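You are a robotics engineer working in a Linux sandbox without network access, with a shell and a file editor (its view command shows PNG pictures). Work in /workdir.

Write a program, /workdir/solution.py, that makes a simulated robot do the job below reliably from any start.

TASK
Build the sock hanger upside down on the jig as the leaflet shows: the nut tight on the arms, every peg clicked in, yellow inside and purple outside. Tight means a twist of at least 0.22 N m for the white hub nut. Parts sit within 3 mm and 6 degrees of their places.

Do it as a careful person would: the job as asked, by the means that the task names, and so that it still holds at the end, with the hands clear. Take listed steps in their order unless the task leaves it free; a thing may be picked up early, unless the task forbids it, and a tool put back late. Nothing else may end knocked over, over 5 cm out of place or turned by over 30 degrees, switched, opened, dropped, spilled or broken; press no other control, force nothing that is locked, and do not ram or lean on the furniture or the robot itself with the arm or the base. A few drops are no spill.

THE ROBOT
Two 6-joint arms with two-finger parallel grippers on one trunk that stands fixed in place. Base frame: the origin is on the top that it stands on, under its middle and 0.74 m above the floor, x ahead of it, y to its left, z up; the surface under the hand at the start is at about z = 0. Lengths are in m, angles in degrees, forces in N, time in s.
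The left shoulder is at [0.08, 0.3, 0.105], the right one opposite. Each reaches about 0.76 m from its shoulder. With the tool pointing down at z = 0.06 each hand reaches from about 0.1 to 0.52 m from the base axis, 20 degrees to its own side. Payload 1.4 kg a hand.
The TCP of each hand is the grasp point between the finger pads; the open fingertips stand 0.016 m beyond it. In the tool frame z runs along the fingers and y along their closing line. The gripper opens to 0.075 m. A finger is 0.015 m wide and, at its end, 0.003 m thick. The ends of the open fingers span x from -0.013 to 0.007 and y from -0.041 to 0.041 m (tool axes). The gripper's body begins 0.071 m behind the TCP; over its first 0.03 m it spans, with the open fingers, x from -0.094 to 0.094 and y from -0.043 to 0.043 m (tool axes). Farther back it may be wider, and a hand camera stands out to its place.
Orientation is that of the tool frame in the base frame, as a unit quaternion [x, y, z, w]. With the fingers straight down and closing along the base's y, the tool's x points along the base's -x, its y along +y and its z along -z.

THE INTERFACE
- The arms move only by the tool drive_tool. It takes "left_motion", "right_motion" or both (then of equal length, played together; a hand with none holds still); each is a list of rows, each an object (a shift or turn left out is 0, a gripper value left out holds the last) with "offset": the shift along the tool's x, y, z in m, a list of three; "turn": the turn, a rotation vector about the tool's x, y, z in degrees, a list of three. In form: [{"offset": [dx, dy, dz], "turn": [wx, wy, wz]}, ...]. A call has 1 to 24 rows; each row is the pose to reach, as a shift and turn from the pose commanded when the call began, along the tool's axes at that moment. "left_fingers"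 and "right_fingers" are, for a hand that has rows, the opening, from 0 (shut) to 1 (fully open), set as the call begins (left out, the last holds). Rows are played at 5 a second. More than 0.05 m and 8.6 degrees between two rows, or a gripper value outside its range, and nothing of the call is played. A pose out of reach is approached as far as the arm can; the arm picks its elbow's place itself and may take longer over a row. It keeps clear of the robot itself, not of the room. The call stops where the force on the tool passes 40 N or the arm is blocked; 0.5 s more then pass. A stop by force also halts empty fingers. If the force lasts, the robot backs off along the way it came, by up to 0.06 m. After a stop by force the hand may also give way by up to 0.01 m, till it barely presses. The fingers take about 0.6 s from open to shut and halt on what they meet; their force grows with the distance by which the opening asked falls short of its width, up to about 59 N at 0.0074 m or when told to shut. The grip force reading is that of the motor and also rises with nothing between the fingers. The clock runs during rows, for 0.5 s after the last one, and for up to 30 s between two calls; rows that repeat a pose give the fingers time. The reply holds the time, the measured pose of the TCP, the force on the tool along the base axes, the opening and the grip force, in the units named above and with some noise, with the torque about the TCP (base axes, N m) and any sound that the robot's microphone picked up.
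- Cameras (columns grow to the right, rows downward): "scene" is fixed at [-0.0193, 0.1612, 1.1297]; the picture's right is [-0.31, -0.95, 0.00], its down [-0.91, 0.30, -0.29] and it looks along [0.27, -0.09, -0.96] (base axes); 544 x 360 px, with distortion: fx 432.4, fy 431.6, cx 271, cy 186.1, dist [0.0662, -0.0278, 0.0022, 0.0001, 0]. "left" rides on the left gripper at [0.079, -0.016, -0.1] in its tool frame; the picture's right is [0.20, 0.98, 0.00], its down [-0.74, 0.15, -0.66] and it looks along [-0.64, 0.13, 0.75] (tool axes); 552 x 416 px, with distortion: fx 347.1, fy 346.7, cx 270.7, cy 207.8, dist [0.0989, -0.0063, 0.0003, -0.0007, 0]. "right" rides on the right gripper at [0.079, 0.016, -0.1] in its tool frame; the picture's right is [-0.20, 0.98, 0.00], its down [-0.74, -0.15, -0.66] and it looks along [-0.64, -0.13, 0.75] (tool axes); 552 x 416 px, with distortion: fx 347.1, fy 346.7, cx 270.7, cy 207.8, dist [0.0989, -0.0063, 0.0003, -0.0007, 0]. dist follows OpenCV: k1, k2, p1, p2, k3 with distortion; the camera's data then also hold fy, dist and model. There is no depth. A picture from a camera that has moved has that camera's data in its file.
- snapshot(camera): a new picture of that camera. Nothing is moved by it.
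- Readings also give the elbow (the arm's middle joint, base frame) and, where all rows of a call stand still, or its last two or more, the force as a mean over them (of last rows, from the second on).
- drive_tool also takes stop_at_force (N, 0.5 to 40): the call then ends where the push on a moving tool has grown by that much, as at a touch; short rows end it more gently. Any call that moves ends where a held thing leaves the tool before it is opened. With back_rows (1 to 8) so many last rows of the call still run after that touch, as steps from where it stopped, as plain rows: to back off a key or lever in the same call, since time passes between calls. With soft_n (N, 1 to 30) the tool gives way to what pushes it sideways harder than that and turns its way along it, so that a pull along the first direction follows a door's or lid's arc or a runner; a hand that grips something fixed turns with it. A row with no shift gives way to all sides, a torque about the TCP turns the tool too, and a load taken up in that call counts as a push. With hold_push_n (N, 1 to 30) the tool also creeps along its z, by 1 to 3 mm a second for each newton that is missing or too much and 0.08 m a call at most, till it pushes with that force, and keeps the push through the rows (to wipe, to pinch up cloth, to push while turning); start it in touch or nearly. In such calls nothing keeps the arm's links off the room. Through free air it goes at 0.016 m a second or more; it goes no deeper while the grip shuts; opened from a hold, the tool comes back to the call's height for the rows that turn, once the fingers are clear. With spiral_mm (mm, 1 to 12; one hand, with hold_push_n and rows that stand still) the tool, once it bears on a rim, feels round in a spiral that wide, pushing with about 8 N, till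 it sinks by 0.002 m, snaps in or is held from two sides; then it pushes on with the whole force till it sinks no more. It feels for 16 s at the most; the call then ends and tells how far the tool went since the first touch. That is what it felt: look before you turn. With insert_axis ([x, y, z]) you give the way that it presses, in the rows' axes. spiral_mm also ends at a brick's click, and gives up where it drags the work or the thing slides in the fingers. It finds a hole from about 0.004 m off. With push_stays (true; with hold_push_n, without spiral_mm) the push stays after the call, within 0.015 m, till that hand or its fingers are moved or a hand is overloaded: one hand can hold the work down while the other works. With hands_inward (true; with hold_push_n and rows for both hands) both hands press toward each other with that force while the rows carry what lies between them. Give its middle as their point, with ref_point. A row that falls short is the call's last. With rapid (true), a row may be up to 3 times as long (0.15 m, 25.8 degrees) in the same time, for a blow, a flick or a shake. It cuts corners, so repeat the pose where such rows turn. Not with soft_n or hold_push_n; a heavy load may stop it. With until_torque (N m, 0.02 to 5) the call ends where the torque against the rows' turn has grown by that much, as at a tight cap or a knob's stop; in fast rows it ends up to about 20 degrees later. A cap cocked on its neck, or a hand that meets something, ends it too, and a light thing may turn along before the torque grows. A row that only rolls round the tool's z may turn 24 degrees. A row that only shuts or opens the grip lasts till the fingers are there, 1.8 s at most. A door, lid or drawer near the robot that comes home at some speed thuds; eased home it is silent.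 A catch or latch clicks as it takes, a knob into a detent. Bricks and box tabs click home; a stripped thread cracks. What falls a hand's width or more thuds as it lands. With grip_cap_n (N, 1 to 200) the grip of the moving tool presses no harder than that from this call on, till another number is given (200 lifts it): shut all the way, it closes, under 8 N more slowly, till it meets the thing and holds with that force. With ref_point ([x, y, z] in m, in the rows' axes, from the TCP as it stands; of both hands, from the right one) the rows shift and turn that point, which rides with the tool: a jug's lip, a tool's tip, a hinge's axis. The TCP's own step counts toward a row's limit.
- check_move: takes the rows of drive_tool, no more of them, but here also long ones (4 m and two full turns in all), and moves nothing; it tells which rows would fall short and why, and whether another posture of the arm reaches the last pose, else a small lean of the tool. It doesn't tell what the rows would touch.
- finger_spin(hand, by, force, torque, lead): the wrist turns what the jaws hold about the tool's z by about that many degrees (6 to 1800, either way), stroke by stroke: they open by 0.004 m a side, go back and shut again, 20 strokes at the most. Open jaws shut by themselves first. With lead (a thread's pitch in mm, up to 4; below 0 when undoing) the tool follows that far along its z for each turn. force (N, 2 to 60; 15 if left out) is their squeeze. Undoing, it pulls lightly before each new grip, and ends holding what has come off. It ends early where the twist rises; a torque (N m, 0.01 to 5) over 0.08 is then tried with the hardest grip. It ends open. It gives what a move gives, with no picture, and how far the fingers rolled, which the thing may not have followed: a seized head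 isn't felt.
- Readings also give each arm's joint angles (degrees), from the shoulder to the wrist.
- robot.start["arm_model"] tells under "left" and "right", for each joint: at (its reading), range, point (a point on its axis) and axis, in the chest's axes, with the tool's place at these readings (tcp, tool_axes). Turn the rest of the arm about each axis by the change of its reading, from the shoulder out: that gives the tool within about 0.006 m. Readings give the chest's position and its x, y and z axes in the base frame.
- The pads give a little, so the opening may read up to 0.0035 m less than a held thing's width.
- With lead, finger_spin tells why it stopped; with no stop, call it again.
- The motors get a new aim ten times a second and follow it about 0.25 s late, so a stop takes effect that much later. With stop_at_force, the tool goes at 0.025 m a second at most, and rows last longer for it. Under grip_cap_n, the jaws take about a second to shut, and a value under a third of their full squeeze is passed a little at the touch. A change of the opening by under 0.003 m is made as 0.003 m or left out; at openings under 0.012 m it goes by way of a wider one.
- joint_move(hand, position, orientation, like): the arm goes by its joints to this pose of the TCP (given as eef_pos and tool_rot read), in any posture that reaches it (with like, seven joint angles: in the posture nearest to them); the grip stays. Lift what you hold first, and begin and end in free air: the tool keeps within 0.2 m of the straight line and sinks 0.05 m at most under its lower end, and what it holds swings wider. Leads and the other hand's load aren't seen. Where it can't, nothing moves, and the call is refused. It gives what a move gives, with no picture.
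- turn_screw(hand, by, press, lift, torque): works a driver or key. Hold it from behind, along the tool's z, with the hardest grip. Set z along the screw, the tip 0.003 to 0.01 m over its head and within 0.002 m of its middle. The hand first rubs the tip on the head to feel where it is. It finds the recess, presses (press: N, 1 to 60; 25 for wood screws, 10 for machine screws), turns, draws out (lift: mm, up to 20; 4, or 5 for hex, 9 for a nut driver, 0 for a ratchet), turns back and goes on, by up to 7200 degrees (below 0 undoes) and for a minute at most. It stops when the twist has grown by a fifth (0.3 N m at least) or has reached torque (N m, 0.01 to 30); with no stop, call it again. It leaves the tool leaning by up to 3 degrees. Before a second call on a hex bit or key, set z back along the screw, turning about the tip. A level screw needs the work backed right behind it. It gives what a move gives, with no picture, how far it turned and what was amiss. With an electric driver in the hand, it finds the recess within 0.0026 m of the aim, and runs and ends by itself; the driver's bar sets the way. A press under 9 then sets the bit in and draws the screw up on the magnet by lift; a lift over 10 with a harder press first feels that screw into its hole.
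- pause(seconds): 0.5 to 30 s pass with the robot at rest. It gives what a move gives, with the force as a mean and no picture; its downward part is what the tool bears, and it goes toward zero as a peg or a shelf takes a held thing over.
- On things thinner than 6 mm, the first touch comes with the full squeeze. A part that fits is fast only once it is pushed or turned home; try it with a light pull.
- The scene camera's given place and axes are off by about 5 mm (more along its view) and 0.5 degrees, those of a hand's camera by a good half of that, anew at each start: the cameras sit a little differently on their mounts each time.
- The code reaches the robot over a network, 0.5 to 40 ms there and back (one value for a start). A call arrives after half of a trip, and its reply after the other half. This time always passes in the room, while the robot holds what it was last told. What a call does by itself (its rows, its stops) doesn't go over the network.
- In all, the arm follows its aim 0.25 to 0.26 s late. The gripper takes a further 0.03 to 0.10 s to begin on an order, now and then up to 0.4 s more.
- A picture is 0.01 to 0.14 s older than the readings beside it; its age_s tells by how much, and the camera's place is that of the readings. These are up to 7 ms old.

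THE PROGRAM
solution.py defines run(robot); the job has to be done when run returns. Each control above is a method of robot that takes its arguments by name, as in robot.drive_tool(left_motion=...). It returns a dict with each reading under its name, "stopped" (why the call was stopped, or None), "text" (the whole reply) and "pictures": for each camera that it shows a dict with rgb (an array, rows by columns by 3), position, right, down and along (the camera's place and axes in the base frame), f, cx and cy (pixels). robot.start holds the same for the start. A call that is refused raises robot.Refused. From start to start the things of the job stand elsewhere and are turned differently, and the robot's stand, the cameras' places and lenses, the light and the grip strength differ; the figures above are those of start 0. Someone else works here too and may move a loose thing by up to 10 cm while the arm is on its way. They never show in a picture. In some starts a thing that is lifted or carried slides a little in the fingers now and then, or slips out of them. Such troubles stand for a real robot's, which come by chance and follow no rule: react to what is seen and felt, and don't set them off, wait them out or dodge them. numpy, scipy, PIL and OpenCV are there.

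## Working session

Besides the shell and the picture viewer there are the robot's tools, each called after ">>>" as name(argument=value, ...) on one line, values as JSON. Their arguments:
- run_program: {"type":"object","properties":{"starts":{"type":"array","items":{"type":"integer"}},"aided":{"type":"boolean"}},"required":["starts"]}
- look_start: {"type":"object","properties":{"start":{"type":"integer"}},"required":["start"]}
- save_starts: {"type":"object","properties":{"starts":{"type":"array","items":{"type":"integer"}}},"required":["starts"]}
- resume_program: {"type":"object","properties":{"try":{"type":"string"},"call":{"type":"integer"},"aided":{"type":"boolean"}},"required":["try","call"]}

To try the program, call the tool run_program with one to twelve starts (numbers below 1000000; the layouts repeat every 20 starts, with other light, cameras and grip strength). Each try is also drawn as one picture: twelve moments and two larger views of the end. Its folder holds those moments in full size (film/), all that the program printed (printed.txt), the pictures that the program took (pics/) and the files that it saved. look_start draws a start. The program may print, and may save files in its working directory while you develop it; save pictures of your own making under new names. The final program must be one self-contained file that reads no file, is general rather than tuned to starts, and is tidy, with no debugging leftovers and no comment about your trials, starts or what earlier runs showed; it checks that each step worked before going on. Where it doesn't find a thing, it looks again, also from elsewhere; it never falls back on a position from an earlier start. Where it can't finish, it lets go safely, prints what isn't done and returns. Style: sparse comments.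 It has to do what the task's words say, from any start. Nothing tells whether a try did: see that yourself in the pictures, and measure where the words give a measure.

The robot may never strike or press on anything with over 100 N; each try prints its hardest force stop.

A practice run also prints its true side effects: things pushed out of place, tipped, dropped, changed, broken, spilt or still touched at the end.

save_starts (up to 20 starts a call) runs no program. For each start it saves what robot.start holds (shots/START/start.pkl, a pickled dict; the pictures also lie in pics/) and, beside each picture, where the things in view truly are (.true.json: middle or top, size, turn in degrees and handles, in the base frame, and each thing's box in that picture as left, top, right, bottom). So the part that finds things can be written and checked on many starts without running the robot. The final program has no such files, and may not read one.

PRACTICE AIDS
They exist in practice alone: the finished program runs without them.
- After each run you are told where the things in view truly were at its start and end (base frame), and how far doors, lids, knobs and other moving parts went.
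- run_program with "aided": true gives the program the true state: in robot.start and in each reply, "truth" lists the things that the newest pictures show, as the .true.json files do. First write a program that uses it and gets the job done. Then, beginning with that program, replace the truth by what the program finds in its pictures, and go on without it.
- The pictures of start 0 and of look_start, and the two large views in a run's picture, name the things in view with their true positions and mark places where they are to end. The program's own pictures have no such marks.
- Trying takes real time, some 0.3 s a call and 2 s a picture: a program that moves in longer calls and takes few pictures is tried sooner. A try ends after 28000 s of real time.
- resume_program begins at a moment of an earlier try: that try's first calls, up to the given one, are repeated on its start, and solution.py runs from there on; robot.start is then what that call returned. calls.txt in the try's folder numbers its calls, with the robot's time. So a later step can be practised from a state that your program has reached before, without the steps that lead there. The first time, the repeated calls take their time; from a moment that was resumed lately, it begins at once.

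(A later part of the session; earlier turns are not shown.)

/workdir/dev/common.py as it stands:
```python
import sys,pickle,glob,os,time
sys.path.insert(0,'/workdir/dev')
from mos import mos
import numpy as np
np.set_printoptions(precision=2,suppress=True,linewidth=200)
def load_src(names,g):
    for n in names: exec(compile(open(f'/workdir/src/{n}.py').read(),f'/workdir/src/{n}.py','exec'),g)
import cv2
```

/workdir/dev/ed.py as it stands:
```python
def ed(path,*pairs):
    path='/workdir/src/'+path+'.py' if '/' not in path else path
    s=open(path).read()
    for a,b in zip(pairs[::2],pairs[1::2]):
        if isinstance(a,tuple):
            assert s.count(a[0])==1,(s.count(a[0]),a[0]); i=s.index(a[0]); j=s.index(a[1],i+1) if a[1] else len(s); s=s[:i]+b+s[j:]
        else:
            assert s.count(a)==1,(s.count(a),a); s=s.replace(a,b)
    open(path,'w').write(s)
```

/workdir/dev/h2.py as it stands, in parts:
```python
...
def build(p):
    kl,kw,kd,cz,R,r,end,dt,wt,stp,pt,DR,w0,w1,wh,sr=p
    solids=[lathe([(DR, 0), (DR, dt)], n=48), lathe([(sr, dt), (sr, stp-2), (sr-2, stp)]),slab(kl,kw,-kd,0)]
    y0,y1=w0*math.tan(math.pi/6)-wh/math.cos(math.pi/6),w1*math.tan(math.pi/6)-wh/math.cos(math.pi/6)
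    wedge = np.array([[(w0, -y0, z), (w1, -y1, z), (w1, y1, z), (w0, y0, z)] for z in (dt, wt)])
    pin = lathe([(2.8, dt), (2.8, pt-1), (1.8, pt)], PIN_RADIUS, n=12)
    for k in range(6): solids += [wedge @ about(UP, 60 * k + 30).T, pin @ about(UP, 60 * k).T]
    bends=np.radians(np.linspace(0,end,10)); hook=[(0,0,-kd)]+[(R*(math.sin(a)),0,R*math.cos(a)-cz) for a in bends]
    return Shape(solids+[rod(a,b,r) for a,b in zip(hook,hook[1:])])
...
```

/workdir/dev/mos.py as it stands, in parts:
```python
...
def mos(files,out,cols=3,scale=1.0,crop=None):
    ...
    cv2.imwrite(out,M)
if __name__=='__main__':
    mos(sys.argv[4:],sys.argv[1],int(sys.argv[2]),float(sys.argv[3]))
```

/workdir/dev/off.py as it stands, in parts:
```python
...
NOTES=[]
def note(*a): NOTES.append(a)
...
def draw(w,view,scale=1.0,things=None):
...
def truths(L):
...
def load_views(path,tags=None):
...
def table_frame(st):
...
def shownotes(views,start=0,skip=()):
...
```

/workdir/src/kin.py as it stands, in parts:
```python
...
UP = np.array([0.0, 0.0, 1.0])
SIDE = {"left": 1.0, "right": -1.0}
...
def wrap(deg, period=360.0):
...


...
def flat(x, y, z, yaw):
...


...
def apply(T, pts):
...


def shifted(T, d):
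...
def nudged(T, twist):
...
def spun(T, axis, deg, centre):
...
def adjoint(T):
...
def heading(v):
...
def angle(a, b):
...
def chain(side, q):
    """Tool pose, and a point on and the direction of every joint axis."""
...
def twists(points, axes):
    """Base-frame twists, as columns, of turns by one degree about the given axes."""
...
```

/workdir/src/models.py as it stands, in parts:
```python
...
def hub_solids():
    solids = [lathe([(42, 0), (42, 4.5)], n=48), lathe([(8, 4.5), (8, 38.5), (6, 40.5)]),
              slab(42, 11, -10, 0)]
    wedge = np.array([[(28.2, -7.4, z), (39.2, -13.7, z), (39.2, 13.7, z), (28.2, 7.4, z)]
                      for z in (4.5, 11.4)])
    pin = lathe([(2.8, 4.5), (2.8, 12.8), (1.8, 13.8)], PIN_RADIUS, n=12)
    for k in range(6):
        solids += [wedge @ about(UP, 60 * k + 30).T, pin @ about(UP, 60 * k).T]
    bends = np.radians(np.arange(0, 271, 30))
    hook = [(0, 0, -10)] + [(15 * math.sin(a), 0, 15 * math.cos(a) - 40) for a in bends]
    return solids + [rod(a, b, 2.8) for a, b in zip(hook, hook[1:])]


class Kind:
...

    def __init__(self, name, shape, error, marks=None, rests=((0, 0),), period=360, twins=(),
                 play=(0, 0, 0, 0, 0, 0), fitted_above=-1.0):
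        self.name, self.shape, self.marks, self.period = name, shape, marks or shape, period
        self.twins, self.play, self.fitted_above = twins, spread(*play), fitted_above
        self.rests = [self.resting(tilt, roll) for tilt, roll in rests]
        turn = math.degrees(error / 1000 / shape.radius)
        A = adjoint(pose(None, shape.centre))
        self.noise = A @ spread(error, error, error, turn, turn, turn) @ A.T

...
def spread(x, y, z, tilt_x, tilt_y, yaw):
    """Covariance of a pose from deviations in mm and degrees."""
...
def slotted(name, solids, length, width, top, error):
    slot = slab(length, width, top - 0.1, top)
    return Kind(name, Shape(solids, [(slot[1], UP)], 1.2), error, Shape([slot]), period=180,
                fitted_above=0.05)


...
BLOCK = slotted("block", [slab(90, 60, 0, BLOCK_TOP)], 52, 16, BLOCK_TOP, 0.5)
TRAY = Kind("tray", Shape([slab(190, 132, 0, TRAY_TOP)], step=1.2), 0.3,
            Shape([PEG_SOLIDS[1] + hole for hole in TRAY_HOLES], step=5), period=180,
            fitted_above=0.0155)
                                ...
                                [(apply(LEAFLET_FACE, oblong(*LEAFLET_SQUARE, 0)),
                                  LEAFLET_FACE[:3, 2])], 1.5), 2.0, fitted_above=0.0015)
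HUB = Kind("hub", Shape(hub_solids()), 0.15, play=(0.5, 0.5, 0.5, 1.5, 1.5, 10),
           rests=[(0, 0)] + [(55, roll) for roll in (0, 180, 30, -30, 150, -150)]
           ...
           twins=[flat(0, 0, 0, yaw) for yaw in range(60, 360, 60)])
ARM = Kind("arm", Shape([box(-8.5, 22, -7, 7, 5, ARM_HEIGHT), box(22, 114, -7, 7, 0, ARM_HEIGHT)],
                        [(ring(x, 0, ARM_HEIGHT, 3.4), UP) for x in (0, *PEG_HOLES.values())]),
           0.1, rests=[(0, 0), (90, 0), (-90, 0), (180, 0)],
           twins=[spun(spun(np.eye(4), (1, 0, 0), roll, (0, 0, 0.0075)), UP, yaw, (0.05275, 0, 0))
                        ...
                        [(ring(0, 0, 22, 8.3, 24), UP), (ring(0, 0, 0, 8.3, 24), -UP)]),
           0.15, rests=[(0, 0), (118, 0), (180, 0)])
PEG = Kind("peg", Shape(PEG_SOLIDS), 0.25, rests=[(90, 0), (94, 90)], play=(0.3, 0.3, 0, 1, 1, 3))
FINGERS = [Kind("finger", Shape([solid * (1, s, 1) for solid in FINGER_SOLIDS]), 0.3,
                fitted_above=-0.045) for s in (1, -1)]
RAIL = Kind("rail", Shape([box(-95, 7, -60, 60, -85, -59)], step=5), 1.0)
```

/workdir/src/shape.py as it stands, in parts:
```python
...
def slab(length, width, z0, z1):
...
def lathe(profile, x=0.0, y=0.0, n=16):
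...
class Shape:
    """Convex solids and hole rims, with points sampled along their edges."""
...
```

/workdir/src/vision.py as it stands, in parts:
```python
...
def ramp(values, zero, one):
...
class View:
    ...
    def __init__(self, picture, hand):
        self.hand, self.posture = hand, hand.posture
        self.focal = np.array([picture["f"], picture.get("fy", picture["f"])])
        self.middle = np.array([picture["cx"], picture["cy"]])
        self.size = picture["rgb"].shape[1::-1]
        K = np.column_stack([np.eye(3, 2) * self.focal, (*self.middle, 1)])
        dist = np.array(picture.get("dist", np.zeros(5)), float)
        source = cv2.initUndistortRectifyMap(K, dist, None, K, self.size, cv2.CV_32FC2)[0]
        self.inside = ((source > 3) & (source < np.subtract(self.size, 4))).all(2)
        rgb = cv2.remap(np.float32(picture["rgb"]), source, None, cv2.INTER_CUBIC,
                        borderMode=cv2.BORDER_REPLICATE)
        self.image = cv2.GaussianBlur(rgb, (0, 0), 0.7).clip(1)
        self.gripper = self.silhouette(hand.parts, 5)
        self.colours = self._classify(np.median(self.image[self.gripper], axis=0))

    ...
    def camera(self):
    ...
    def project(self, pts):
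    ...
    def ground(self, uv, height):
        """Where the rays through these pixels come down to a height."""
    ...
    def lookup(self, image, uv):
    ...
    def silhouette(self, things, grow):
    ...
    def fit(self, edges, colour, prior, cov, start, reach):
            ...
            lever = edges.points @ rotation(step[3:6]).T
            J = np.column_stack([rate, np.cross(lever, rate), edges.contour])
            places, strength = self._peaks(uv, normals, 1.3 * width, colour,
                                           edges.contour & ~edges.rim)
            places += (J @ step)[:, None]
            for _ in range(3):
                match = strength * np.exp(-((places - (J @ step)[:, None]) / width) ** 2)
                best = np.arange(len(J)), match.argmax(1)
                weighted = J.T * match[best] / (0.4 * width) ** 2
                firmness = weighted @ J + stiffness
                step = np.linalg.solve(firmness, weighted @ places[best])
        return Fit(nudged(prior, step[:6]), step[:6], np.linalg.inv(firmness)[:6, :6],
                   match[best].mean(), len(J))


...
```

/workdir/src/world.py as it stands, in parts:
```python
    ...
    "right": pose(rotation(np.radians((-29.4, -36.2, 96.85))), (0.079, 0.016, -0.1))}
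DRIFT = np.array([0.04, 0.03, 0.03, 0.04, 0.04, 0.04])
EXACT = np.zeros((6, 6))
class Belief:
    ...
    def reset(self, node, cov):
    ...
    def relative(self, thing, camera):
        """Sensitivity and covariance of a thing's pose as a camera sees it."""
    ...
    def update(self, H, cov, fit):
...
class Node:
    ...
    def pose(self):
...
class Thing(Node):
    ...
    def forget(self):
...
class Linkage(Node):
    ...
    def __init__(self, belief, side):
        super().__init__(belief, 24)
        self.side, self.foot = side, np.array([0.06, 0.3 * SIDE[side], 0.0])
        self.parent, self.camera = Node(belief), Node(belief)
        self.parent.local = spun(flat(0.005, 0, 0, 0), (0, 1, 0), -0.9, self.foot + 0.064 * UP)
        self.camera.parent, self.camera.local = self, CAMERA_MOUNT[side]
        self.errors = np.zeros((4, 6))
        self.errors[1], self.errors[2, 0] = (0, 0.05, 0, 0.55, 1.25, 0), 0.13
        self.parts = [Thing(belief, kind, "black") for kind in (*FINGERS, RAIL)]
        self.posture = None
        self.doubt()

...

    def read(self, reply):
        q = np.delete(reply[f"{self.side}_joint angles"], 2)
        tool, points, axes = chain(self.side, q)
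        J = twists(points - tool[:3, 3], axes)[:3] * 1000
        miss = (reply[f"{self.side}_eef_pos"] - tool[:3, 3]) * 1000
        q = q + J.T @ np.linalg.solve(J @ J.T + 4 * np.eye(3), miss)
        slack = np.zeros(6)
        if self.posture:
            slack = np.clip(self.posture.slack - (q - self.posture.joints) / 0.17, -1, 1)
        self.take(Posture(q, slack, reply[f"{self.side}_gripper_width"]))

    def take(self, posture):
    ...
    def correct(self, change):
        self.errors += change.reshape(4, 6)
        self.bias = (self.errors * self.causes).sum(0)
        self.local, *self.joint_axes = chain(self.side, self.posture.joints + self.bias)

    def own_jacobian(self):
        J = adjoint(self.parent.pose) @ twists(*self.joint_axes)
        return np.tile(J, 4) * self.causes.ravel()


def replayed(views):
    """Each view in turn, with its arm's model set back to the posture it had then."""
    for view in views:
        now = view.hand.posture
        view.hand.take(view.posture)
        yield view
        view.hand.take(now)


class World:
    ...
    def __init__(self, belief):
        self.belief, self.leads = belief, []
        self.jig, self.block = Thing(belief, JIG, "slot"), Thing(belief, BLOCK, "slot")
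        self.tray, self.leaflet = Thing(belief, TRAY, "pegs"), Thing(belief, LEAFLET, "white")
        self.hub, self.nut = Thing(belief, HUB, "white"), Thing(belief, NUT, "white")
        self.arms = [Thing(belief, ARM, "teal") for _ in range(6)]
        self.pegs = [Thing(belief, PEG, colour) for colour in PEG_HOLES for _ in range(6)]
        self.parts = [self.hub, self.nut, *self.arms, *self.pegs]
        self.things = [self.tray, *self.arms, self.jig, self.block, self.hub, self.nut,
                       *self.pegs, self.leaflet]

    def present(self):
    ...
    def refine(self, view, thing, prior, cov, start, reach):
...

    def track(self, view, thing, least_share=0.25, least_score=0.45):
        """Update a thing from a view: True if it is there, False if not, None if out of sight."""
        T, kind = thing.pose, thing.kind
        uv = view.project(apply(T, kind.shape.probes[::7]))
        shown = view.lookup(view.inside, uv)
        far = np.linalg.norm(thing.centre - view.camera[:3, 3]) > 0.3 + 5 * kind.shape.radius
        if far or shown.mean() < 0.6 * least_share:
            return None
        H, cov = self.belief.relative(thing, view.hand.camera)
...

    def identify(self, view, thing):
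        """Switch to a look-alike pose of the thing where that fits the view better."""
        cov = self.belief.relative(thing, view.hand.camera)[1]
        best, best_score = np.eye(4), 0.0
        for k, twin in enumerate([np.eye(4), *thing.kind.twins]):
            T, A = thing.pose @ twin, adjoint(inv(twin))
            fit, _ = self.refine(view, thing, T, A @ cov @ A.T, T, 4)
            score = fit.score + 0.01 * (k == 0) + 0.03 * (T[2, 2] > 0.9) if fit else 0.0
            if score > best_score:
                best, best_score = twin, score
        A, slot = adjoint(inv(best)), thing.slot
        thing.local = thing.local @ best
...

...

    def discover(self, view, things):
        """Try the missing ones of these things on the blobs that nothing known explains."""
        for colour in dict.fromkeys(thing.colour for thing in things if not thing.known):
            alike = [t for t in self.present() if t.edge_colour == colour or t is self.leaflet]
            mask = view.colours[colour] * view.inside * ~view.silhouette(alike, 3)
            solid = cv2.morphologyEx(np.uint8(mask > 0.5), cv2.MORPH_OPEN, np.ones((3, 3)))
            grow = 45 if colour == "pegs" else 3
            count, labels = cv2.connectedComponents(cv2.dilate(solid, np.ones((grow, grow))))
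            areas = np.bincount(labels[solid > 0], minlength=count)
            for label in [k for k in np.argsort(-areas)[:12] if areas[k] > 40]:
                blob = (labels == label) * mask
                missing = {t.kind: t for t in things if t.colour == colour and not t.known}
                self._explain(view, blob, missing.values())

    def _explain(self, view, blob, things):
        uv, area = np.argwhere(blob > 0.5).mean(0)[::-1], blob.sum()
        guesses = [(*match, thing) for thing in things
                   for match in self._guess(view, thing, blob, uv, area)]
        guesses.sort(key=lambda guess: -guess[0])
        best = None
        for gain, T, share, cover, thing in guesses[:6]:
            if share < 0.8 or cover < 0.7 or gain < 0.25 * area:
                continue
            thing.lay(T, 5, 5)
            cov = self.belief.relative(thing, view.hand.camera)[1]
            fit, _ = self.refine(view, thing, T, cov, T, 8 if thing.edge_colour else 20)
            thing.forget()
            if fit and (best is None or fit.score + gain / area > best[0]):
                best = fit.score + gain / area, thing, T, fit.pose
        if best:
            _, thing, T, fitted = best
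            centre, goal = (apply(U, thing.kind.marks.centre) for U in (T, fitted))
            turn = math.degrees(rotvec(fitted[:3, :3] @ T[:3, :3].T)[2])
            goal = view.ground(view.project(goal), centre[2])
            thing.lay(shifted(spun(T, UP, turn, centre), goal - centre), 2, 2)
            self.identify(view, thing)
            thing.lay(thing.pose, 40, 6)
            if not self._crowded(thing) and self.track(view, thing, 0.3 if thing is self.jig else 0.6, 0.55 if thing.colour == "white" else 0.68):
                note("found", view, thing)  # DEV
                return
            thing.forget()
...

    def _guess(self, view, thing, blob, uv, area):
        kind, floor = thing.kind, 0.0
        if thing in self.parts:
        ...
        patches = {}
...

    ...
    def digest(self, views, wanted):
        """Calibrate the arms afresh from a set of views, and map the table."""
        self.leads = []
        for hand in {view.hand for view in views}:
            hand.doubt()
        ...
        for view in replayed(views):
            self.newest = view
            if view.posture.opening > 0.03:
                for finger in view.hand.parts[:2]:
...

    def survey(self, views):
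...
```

View /workdir/v/a.png

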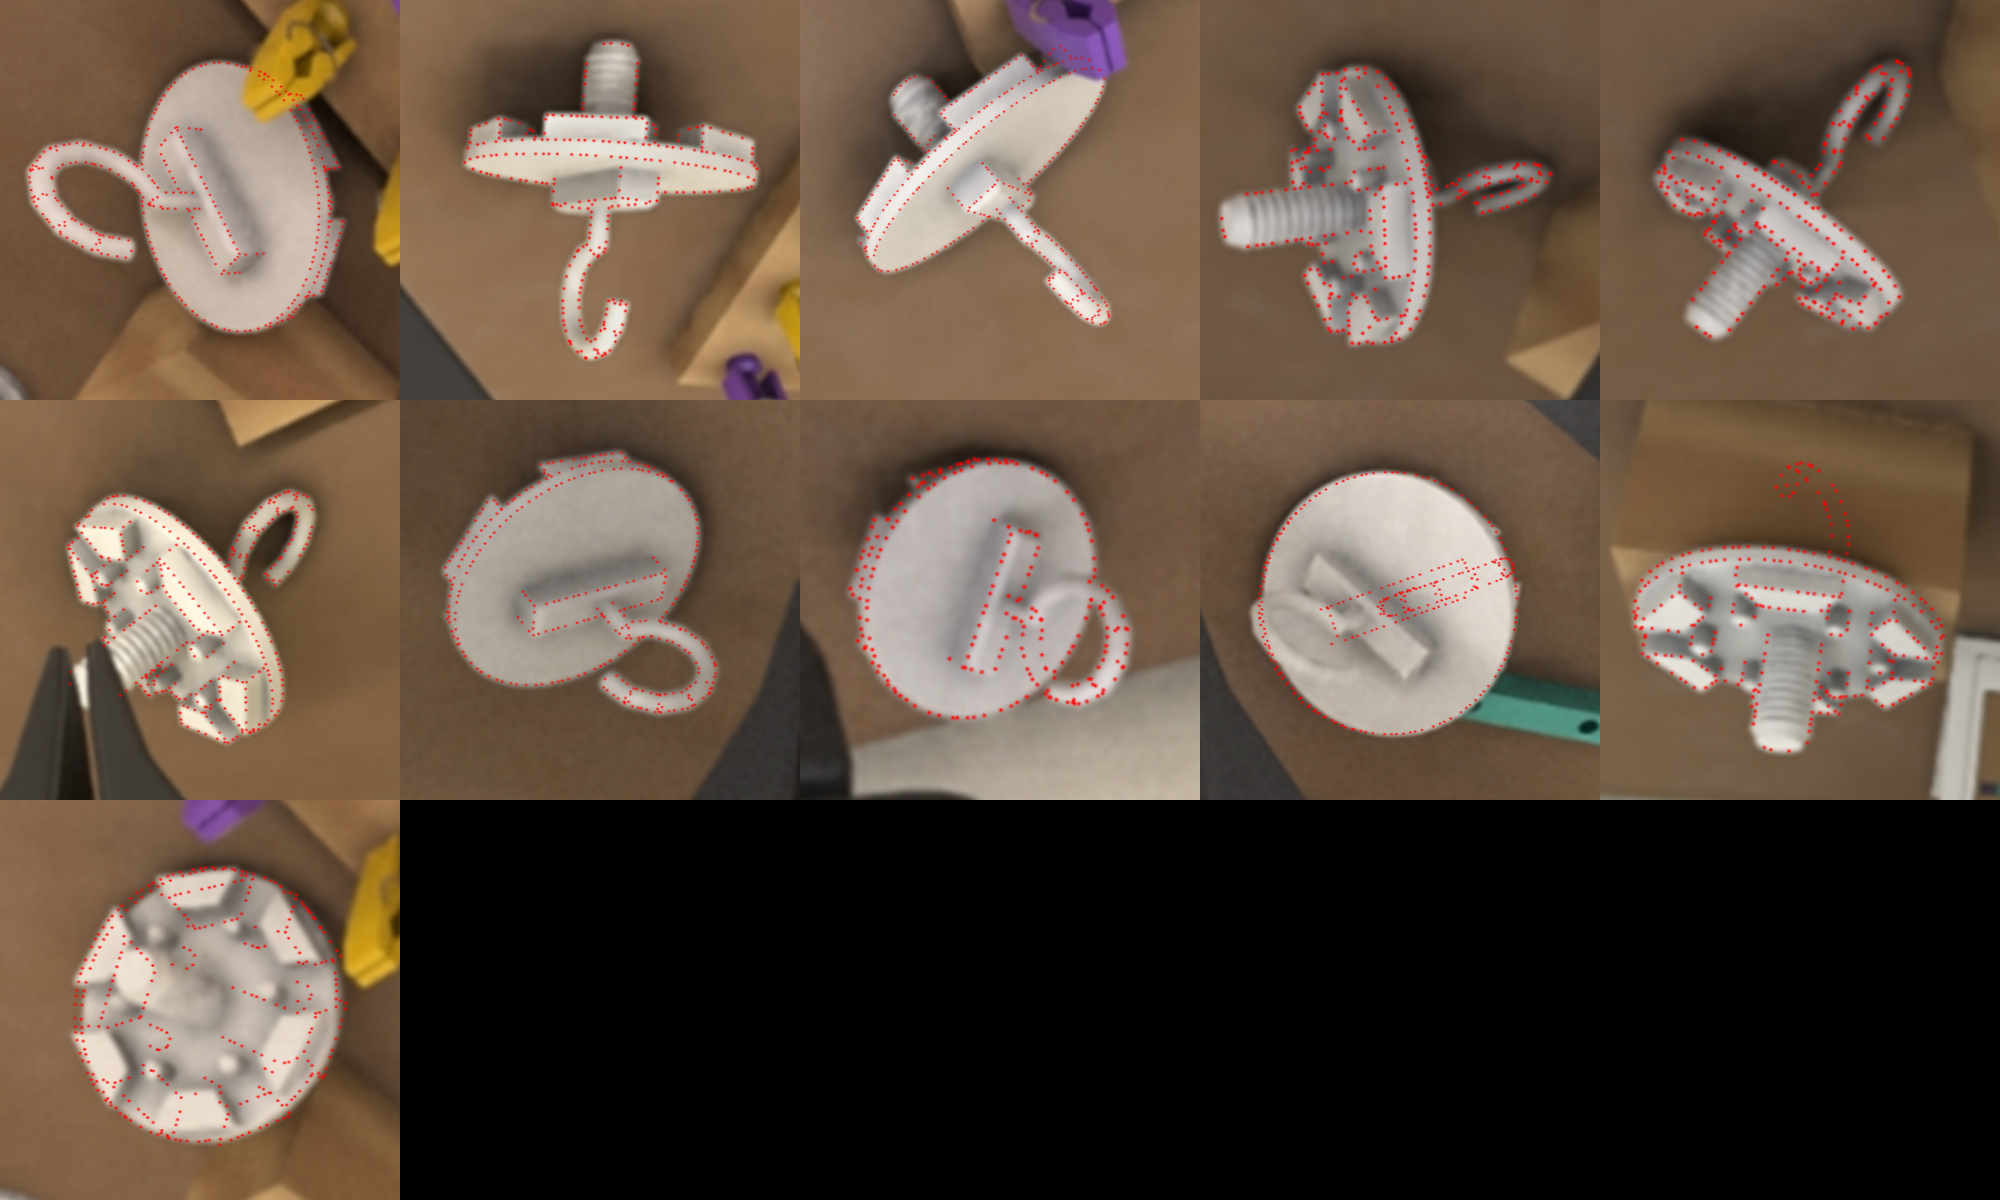

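```bash
cd /workdir/dev && python3 - <<'E'
from ed import ed
ed('models',
("    solids = [lathe([(42, 0)","    for k in range(6):"),
'''    solids = [lathe([(42, 0), (42, 4)], n=48), lathe([(7.7, 4), (7.7, 38.5), (5.8, 40.7)]),
              slab(46, 11.8, -9.4, 0)]
    wedge = np.array([[(28.1, -7.2, z), (38.8, -13.4, z), (38.8, 13.4, z), (28.1, 7.2, z)]
                      for z in (4, 11.1)])
    pin = lathe([(2.8, 4), (2.8, 12), (1.8, 13)], PIN_RADIUS, n=12)
''',
"[(0, 0, -10)] + [(15 * math.sin(a), 0, 15 * math.cos(a) - 40) for a in bends]","[(0, 0, -9)] + [(16 * math.sin(a), 0, 16 * math.cos(a) - 39) for a in bends]",
"rod(a, b, 2.8)","rod(a, b, 2.7)",
"play=(0.5, 0.5, 0.5, 1.5, 1.5, 10)","play=(0.7, 0.7, 0.7, 2.5, 2.5, 10)",
"box(-8.5, 22, -7, 7, 5, ARM_HEIGHT)","box(-8.5, 22, -7, 7, 4, ARM_HEIGHT)")
ed('vision',"weighted = J.T * match[best] / (0.4 * width) ** 2","weighted = J.T * match[best] * min(1, 80 / len(J)) / (0.4 * width) ** 2",
"        self.gripper = self.silhouette(hand.parts, 5)\n","        self.gripper, self.unexplained = self.silhouette(hand.parts, 5), {}\n")
ed('world',
"DRIFT = np.array([0.04, 0.03, 0.03, 0.04, 0.04, 0.04])","DRIFT = np.array([0.045, 0.03, 0.02, 0.035, 0.05, 0.03])\nUSUAL_JOINTS = np.array([0.0, 26.0, 75.0, 80.0, 90.0, 0.0])",
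("        self.parent.local = spun(","    def read("),
'''        self.parent.local = spun(flat(0.002, 0, 0, 0), (0, 1, 0), -0.9, self.foot + 0.064 * UP)
        self.camera.parent, self.camera.local = self, CAMERA_MOUNT[side]
        tool, points, axes = chain(side, USUAL_JOINTS)
        self.recentring = -twists(points - tool[:3, 3], axes)[:3] * (0, 0, 0, 1, 0.8, 0.8)
        self.errors = np.zeros((4, 6))
        self.errors[0, 1:3], self.errors[2, 0] = 0.25, 0.09
        self.errors[1] = 0, 0.05, 0, 0.5, 1.27, 0
        self.parts = [Thing(belief, kind, "black") for kind in (*FINGERS, RAIL)]
        self.posture = None
        self.doubt()

    def doubt(self):
        offset, sag = (0.6, 0.5, 0.5, 2, 1.6, 2.7), (0, 0.02, 0.02, 0.12, 0.2, 0.2)
        self.belief.reset(self, np.diag(np.r_[offset, sag, 0.04, [0.02] * 5, DRIFT] ** 2))
        self.parent.put(self.parent.pose, spread(4, 3, 2, 0.2, 0.4, 0), pose(None, self.foot))
        self.belief.reset(self.camera, spread(2.7, 2.7, 4, 0.2, 0.2, 0.2))

''',
"        self.local, *self.joint_axes = chain(self.side, self.posture.joints + self.bias)\n",
"        tool, *self.joint_axes = chain(self.side, self.posture.joints + self.bias)\n        self.local = shifted(tool, self.recentring @ self.errors[0])\n",
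("        J = adjoint(self.parent.pose) @ twists(","\n\ndef replayed"),
'''        J = np.tile(twists(*self.joint_axes), 4) * self.causes.ravel()
        J[:3, :6] += self.recentring
        return adjoint(self.parent.pose) @ J
''',
"self.belief, self.leads = belief, []","self.belief = belief",
("    def track(self, view, thing,","    def identify("),
'''    def track(self, view, thing, least_share=0.25):
        """Update a thing from a view: True if it is there, False if not, None if unclear."""
        T, kind = thing.pose, thing.kind
        probes = kind.shape.probes[::7]
        uv = view.project(apply(T, probes))
        shown = view.lookup(view.inside, uv)
        far = np.linalg.norm(thing.centre - view.camera[:3, 3]) > 0.3 + 5 * kind.shape.radius
        if far or shown.mean() < 0.6 * least_share:
            return None
        H, cov = self.belief.relative(thing, view.hand.camera)
        moves = [view.project(apply(nudged(T, d), probes[shown])) - uv[shown]
                 for d in np.linalg.cholesky(cov).T]
        doubt = min(2.5 * math.sqrt(np.square(moves).sum((0, 2)).mean()) + 1.5, 60)
        start, reach = T, doubt
        if doubt > 15 and kind is PEG and isinstance(thing.parent, Thing):
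            return None
        if doubt > 9 and kind not in (*FINGERS, LEAFLET):
            patch = self.patch(view, thing, apply(T, kind.marks.centre), doubt)
            _, moved, share, cover = patch.match(kind.marks, T)
            if share > 0.6 and cover > 0.6 and (kind is not TRAY or share > 0.85 or doubt < 25):
                start, reach = moved, 6 + doubt / 5
            elif doubt > 18:
                return False if share > 0.8 and thing.edge_colour else None
        fit, share = self.refine(view, thing, T, cov, start, reach)
        if fit is None or share < least_share:
            return None
        surprise = fit.step @ np.linalg.solve(cov, fit.step)
        note("fit", view, thing, fit, share, doubt, surprise)  # DEV
        if fit.score < kind.score * (0.7 + 0.3 * ramp(doubt, 3, 10)) or surprise > 30:
            return False if share > 0.7 else None
        self.belief.update(H, cov, fit)
        thing.seen_in, thing.share = view, share
        return True

''',
("    def discover(self","    def _guess("),
'''    def discover(self, view, things):
        """Try the missing ones of these things on the blobs that nothing known explains."""
        for colour in dict.fromkeys(thing.colour for thing in things if not thing.known):
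            alike = [t for t in self.present() if t.edge_colour == colour or t is self.leaflet]
            mask = view.colours[colour] * view.inside * ~view.silhouette(alike, 3)
            solid = cv2.morphologyEx(np.uint8(mask > 0.5), cv2.MORPH_OPEN, np.ones((3, 3)))
            count, labels = cv2.connectedComponents(cv2.dilate(solid, np.ones((5, 5))))
            areas = np.bincount(labels[solid > 0], minlength=count)
            view.unexplained[colour] = np.zeros(mask.shape, bool)
            for label in [k for k in np.argsort(-areas)[:12] if areas[k] > 30]:
                blob = (labels == label) * mask
                missing = {t.kind: t for t in things if t.colour == colour and not t.known}
                guesses = [(*match, thing) for thing in missing.values()
                           for match in self._guess(view, thing, blob)]
                if guesses and not self._explain(view, guesses, blob.sum()):
                    view.unexplained[colour] |= blob > 0.5

    def _explain(self, view, guesses, area):
        guesses = [g for g in guesses if g[0] > 0.25 * area and g[2] > 0.75 and g[3] > 0.7]
        guesses.sort(key=lambda guess: -guess[0])
        best = None
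        for gain, T, _, _, thing in guesses[:6 + len(guesses) // 10]:
            thing.lay(T, 5, 5)
            cov = self.belief.relative(thing, view.hand.camera)[1]
            fit, _ = self.refine(view, thing, T, cov, T, 8 if thing.edge_colour else 20)
            thing.forget()
            merit = fit.score / thing.kind.score + gain / area if fit else 0
            if fit and (best is None or merit > best[0]):
                best = merit, thing, T, fit.pose
        if best is None:
            return False
        _, thing, T, fitted = best
        centre, goal = (apply(U, thing.kind.marks.centre) for U in (T, fitted))
        axis = 2 if math.hypot(*T[:2, 2]) > 0.5 else 0
        T = spun(T, UP, heading(fitted[:3, axis]) - heading(T[:3, axis]), centre)
        if thing.kind is HUB:
            T = T @ flat(0, 0, 0, heading(T[:3, :3].T @ fitted[:3, 0]))
        thing.lay(shifted(T, view.ground(view.project(goal), centre[2]) - centre), 2, 2)
        self.identify(view, thing)
        thing.lay(thing.pose, 30, 6)
        if not self._crowded(view, thing) and self.track(view, thing, 0.3):
            note("found", view, thing)  # DEV
            return True
        thing.forget()
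        return False

    def _crowded(self, view, thing):
        reach = 0.04 if thing.kind is ARM else 0.008
        return any(other is not thing and other.kind is thing.kind and other.seen_in is not view
                   and np.linalg.norm(other.centre - thing.centre) < reach
                   for other in self.present())

''',
"    def _guess(self, view, thing, blob, uv, area):\n","    def _guess(self, view, thing, blob):\n        uv, area = np.argwhere(blob > 0.5).mean(0)[::-1], blob.sum()\n",
"        self.leads = []\n","",
"            self.newest = view\n","")
ed('models',
"def __init__(self, name, shape, error, marks=None, rests=((0, 0),), period=360, twins=(),\n                 play=(0, 0, 0, 0, 0, 0), fitted_above=-1.0):\n",
"def __init__(self, name, shape, error, score, marks=None, rests=((0, 0),), period=360,\n                 twins=(), play=(0, 0, 0, 0, 0, 0), fitted_above=-1.0):\n        self.score = score\n",
"1.2), error, Shape([slot]), period=180,\n                fitted_above=0.05)","1.2), error, 0.7, Shape([slot]),\n                period=180, fitted_above=0.05)",
"step=1.2), 0.3,\n","step=1.2), 0.3, 0.62,\n",
"1.5), 2.0, fitted_above=0.0015)","1.5), 3.0, 0.55, fitted_above=0.0015)",
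"Shape(hub_solids()), 0.15,","Shape(hub_solids()), 0.15, 0.55,",
"           0.1, rests","           0.1, 0.68, rests",
"           0.15, rests","           0.15, 0.58, rests",
"Shape(PEG_SOLIDS), 0.25, rests=[(90, 0), (94, 90)], play","Shape(PEG_SOLIDS), 0.25, 0.6, rests=[(90, 0), (94, 90)],\n           play",
"FINGER_SOLIDS]), 0.3,","FINGER_SOLIDS]), 0.3, 0.5,",
"step=5), 1.0)","step=5), 1.0, 1.0)")
E
cd .. && cat > dev/t1.py <<'E'
from off import *
def go(path,verbose=False):
    t0=time.time(); L,H,w,views=load_views(path)
    w.survey(views); tr=truths(L); st=int(path.split('start')[1][:-8]); B=table_frame(st)
    out=[]
    for t in w.parts[:8]:
        if not t.known: out.append(f'{t}?'); continue
        c=min((x for x in tr if x['name'].endswith(t.kind.name)),key=lambda x:np.linalg.norm(x['centre']-t.centre))
        out.append(f"{str(t)[0]}{np.linalg.norm(c['centre']-t.centre)*1e3:.0f}"+('' if t.kind is NUT else f"/{wrap(heading(t.pose[:3,0])-c['yaw']):.0f}")+(f"t{angle(t.pose[:3,2],UP):.0f}" if t.pose[2,2]<.99 else ''))
    for t,o in ((w.jig,(.065,.315,0)),(w.tray,(0,0,0)),(w.block,(.17,.07,0))):
        out.append(f"{str(t)[0].upper()}{np.linalg.norm(apply(B,o)-t.pose[:3,3])*1e3:.0f}" if t.known else f'{t}?')
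    i0=[i for i,n in enumerate(NOTES) if n[0]=='leaflet'][0]; F=[n for n in NOTES[i0:] if n[0]=='fit']
    print(st,f'{time.time()-t0:.0f}s',' '.join(out),'' if w.leaflet.known else 'leaflet?','bad',[f"{sum(n[6]>30 or n[3].score<n[2].kind.score*.7 for n in F if n[1].hand.side==h)}/{sum(n[1].hand.side==h for n in F)}" for h in SIDE],flush=True)
    if verbose: shownotes(views,0 if verbose>1 else i0,('peg',))
    return w,views
if __name__=='__main__':
    for a in sys.argv[1:]:
        w,views=go(glob.glob(f'runs/00[78]_start{a.strip("v")}/log.pkl')[0],a.count('v'))
    if 'v' in a:
        ims=[]
        for k,v in enumerate(views): v.hand.take(v.posture); ims.append(cv2.putText(draw(w,v),str(k),(5,30),0,1,(0,255,255),2))
        mos(ims,'v/a.png',5,.65)
E
cat > dev/par.sh <<'E'
#!/bin/bash
# par.sh script args... : one process per arg, two at a time
s=$1; shift; export OMP_NUM_THREADS=1 OPENBLAS_NUM_THREADS=1; printf '%s\n' "$@" | xargs -P2 -n1 python3 $s | sort -s -n -k1,1
E
chmod +x dev/par.sh; echo "cv2.setNumThreads(1)" >> dev/common.py; time dev/par.sh dev/t1.py $(seq 0 19)
```

```text
0 21s h3/-1t54 nut? a1/0 a1/0 a1/-0 a2/0 a1/-0 a1/0 J2 T4 B3  bad ['2/35', '32/81']
1 62s hub? n1 arm? a2/179 a2/-0 a2/-0 a2/-1 a1/-0 J1 T1 B1  bad ['10/97', '8/76']
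2 30s h1/120 n1 a3/1 a2/-0 a3/-0 a3/-0 a3/-180t180 a2/-0 J2 T0 block?  bad ['4/43', '4/28']
3 20s h9/59 n6 a9/-0 a6/-2t180 a3/-1 a8/-1 a6/-1 a7/-0 J6 T7 block?  bad ['0/36', '3/15']
4 25s h8/-0t140 nut? a8/-1 a7/-0 a7/0 a8/0t90 a7/-0 a5/180t180 J8 T0 B9  bad ['17/49', '1/23']
5 32s h1/60 n1 arm? arm? a4/-0 a2/-1 a4/-0 a4/0 J2 T1 block?  bad ['2/32', '4/62']
6 26s h3/-0t140 nut? arm? arm? a6/-1 a8/-0t90 a8/-1 a8/-0 J6 T3 B4  bad ['1/26', '7/25']
7 39s hub? n16 a6/-1 a9/-0 a7/-1 a10/-1 a10/-1 a8/-0 J11 T7 B14  bad ['6/37', '7/24']
8 40s h1/1t139 n1 a3/0 a3/1 a2/0 a4/0 a3/0 a3/-0 J2 T0 B1  bad ['2/44', '7/83']
9 25s h1/0t140 nut? arm? arm? arm? a5/-0 a7/-0 a6/-1 J3 T2 B1  bad ['2/25', '0/15']
10 46s h7/-180t140 n6 a6/0 a6/0 a7/0 a6/-0 a6/0 a6/-0 J6 T5 B8  bad ['4/35', '0/22']
11 35s hub? n5 a2/-0 a2/-1 a3/0 a5/0 a6/179t90 a4/-0 J3 T5 B5  bad ['3/35', '4/30']
12 41s h1/-1t139 n2 arm? arm? a1/0 a3/-1 a3/-1 a3/-1 J2 T2 B2  bad ['3/55', '2/82']
13 28s h6/-180t54 nut? a6/0 a6/0 a6/-0 a6/-0 a9/180t180 a6/-0 J6 T7 B7  bad ['4/41', '1/51']
14 34s hub? n4 a3/0 a4/1 a3/0 a1/0 a5/1 a4/0 J3 T5 B345  bad ['9/40', '3/19']
15 24s h5/1t142 n5 a7/0 a6/0 a5/0 a3/1 a8/1 a7/1 J5 T3 B5  bad ['5/42', '6/75']
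16 38s h4/-1t55 n1 a6/-0 a5/-1 a3/-1 a5/-0 a6/-0 a7/-0 J4 T2 B4  bad ['4/36', '5/76']
17 34s hub? n3 a6/0 a6/0 a4/-1 a6/-1 a7/-1 a5/-1 J5 T0 B4  bad ['6/45', '6/27']
18 33s h2/-1t140 n2 a2/-1 a2/0 a1/-0 a1/-1 a2/-0 a2/-0 J2 T0 B2  bad ['1/25', '2/28']
19 39s hub? nut? arm? a3/-0 a5/-1 a3/-1 a3/-1 a3/-1 J2 T0 block?  bad ['2/33', '3/17']
real	5m44.849s
user	11m13.559s
sys	0m4.027s
```

```bash
cd /workdir && export OMP_NUM_THREADS=1; python3 dev/t1.py 0vv | cut -c1-260
```

```text
0 22s h3/-1t54 nut? a1/0 a1/0 a1/-0 a2/0 a1/-0 a1/0 J2 T4 B3  bad ['2/35', '32/81']

 0: fin 73 r35 x3|fin 74 r21 x3|arm 98 r60 x3|NEW|
 1: arm 93 r12 x2|
 2: arm 94 r11 x2|jig 91 r60 x5|NEW|
 3: jig 96 r5 x2|
 4: jig 90 r5 x1|arm 97 r60 x0|NEW|
 5: arm 99 r6 x1|jig 94 r4 x3|arm 82 r60 x2|NEW|arm 90 r60 x0|NEW|
 6: arm 91 r3 x0|arm 94 r60 x0|NEW|arm 76 r60 x0|NEW|
 7: arm 96 r4 x2|arm 99 r3 x2|arm 98 r3 x2|jig 97 r4 x4|
 8: arm 99 r5 x4|arm 94 r5 x1|arm 95 r3 x0|
 9: arm 98 r4 x0|arm 93 r3 x0|
 10: arm 98 r4 x2|
 11: arm 88 r4 x4|arm 84 r2 x1|arm 93 r3 x1|arm 91 r3 x4|
 12: fin 71 r39 x4|fin 75 r19 x1|
 14: jig 75 r54 x8|
 15: arm 45 r7 x5|arm 85 r7 x8|arm 98 r4 x20|jig 85 r4 x4|arm 59 r2 x2|
 16: arm 84 r4 x37|jig 64 r5 x51|arm 84 r4 x37|jig 64 r5 x51|
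 17: jig 62 r7 x12|
 19: jig 74 r6 x13|
 0: fin 73 r36 x1|fin 73 r21 x1|arm 98 r60 x1|NEW|
 1: arm 93 r12 x4|
 2: arm 94 r10 x3|blo 39 r60 x6|jig 91 r60 x5|NEW|
 3: tra 82 r22 x2|jig 96 r5 x1|blo 46 r60 x2|blo 58 r60 x1|blo 56 r60 x4|
 4: jig 90 r5 x2|arm 97 r60 x0|NEW|blo 32 r60 x2|
 5: arm 99 r6 x1|jig 94 r4 x2|arm 82 r60 x2|NEW|arm 91 r60 x0|NEW|
 6: arm 90 r3 x0|arm 94 r60 x0|NEW|arm 76 r60 x0|NEW|
 7: arm 95 r4 x2|arm 99 r3 x2|arm 98 r3 x2|jig 97 r4 x4|
 8: arm 99 r5 x2|arm 94 r5 x1|arm 95 r3 x0|
 9: arm 98 r4 x0|arm 93 r3 x1|
 10: arm 98 r4 x1|
 11: arm 88 r4 x3|arm 84 r2 x1|arm 92 r3 x0|arm 91 r3 x4|blo 22 r60 x3|
 12: fin 71 r40 x1|fin 75 r19 x1|blo 98 r60 x1|NEW|
 13: blo 95 r12 x2|
 14: jig 98 r22 x6|blo 99 r8 x6|
 15: arm 60 r5 x1|arm 86 r3 x2|arm 96 r3 x2|jig 94 r4 x7|
 16: arm 89 r4 x1|jig 95 r4 x3|
 17: tra 87 r6 x14|jig 96 r5 x52|jig 96 r5 x52|
 18: tra 60 r5 x25|blo 98 r5 x0|
 19: jig 95 r5 x36|blo 96 r5 x13|jig 95 r4 x37|
 23: tra 94 r5 x13|
 0: fin 73 r36 x1|fin 73 r21 x1|arm 98 r60 x1|NEW|
 1: arm 93 r12 x4|
 2: arm 94 r10 x3|jig 91 r34 x5|blo 96 r24 x1|lea 65 r22 x1|
 3: tra 84 r20 x1|jig 96 r5 x2|
 4: jig 90 r5 x2|arm 97 r60 x0|NEW|
 5: jig 94 r6 x2|arm 82 r60 x2|NEW|arm 91 r60 x0|NEW|arm 99 r4 x0|
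 6: arm 90 r3 x0|arm 94 r60 x0|NEW|arm 76 r60 x0|NEW|
 7: arm 96 r4 x1|arm 99 r3 x2|arm 98 r3 x2|jig 97 r4 x3|
 8: arm 98 r5 x1|arm 94 r5 x1|arm 95 r3 x0|
 9: arm 98 r4 x0|arm 93 r3 x1|
 10: arm 98 r4 x1|
 11: arm 88 r4 x3|arm 85 r2 x1|arm 92 r3 x0|arm 91 r3 x4|
 12: fin 71 r40 x2|fin 75 r19 x2|blo 98 r51 x0|hub 61 r60 x0|NEW|
 13: blo 95 r11 x1|hub 69 r5 x2|lea 68 r15 x9|
 14: jig 98 r8 x3|blo 99 r6 x1|lea 65 r10 x4|
 15: arm 58 r5 x1|arm 86 r3 x2|arm 97 r3 x1|jig 94 r4 x2|
 16: arm 89 r4 x2|jig 95 r4 x2|nut 26 r60 x5|
 17: tra 84 r6 x9|jig 95 r5 x57|hub 7 r4 x0|jig 95 r5 x57|hub 7 r4 x0|
 18: tra 99 r5 x53|blo 99 r5 x0|hub 80 r4 x8|tra 99 r4 x10|
 19: jig 94 r4 x26|blo 96 r5 x6|lea 68 r11 x4|
 20: hub 70 r4 x10|
 21: hub 74 r4 x15|
 23: tra 93 r4 x7|nut 19 r60 x5|
```

View /workdir/v/a.png

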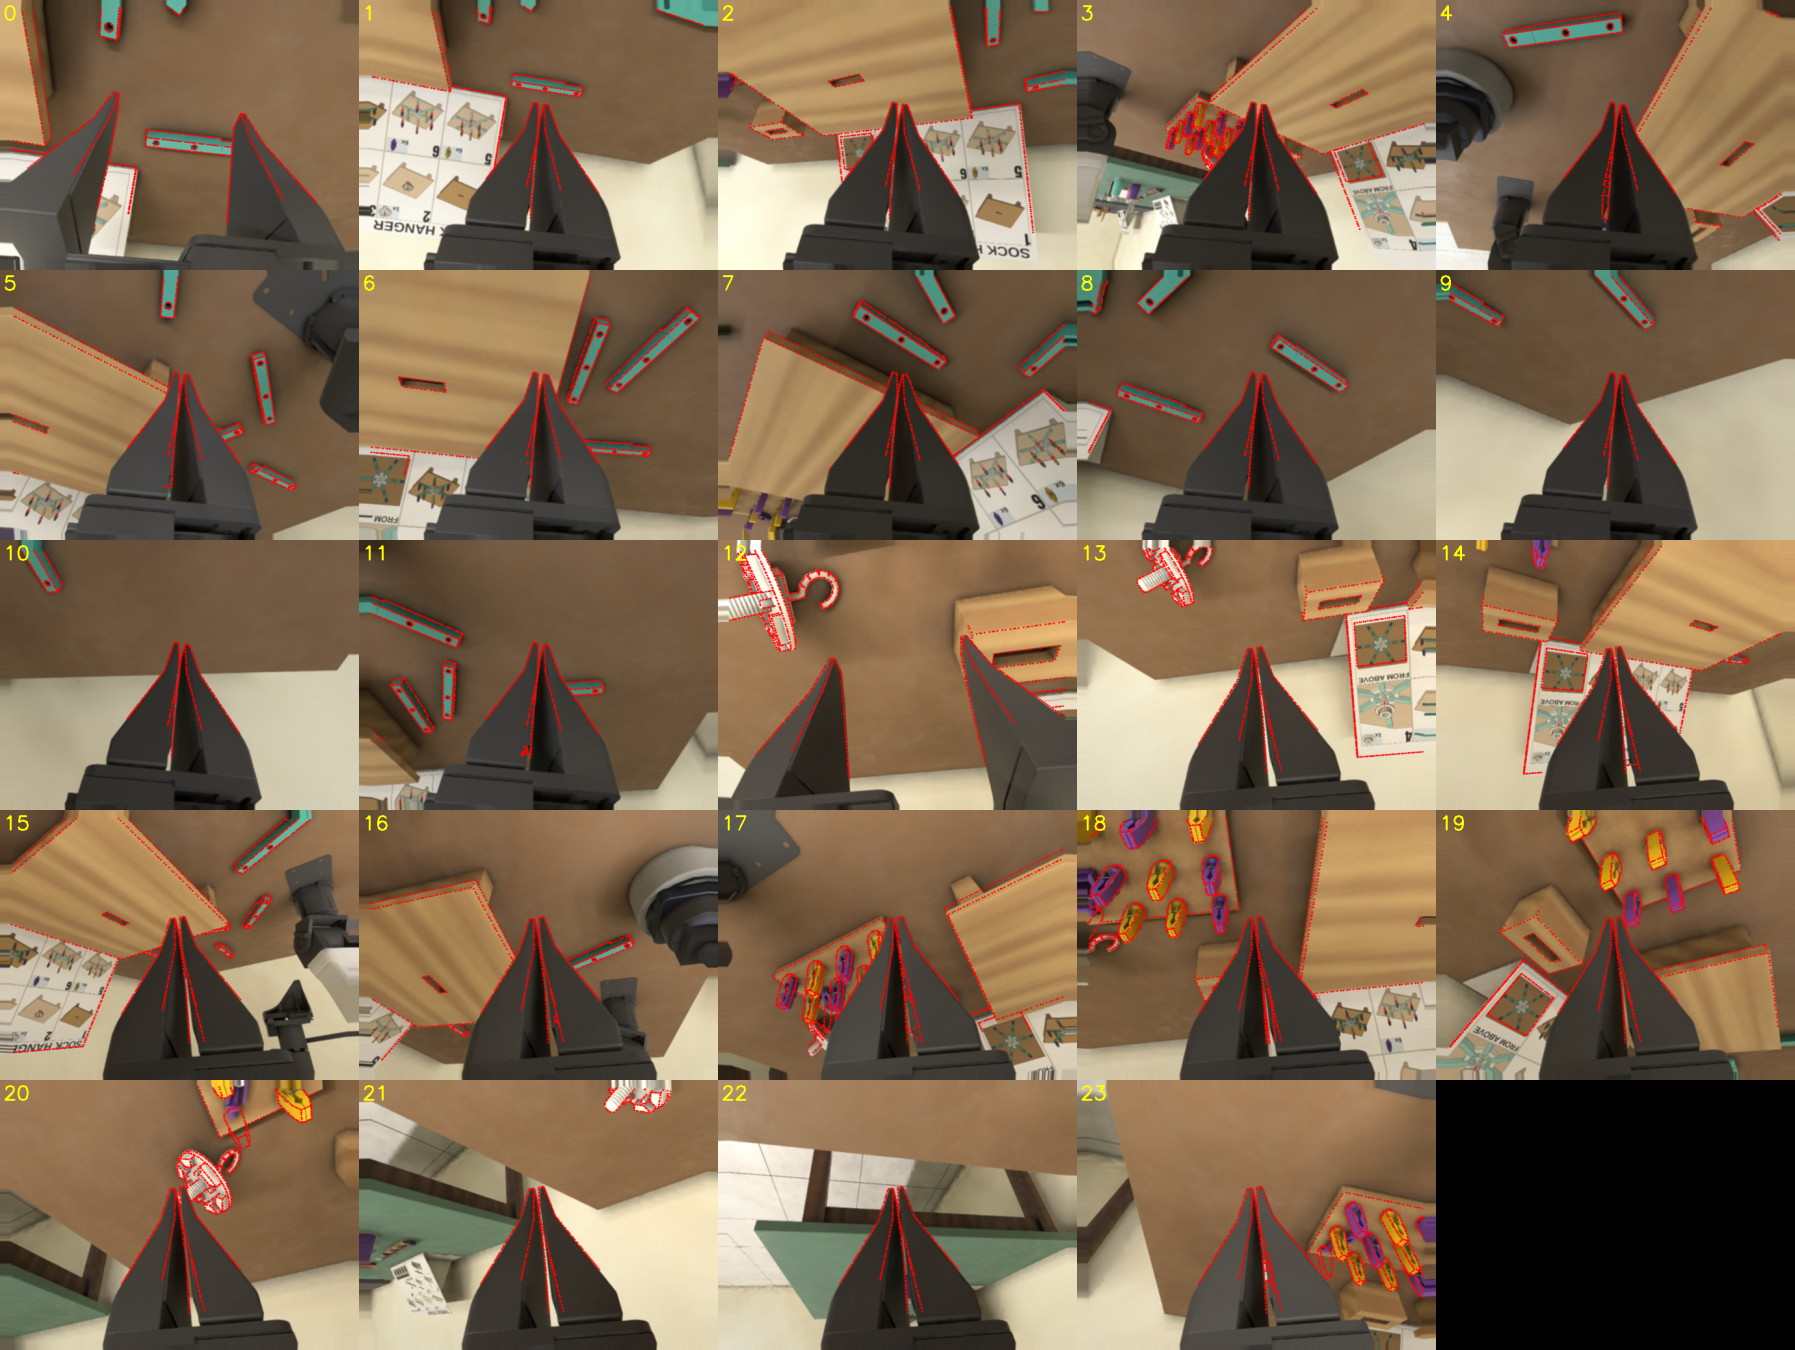

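```bash
cd /workdir && python3 - <<'E'
import sys; sys.path.insert(0,'dev')
from common import *
L=pickle.load(open('runs/007_start0/log.pkl','rb'))
P=[e['pic']['rgb'][...,::-1] for e in L if e['kind']=='snap' and e['h']=='right']
s=cv2.resize(cv2.imread('shots/0/pics/000_scene.png')[90:210,320:460],None,fx=3.5,fy=3.5,interpolation=cv2.INTER_CUBIC)
mos([P[4],P[5],P[7],P[10],s],'v/a.png',3,1.15)
E
```

```text
(no output)
```

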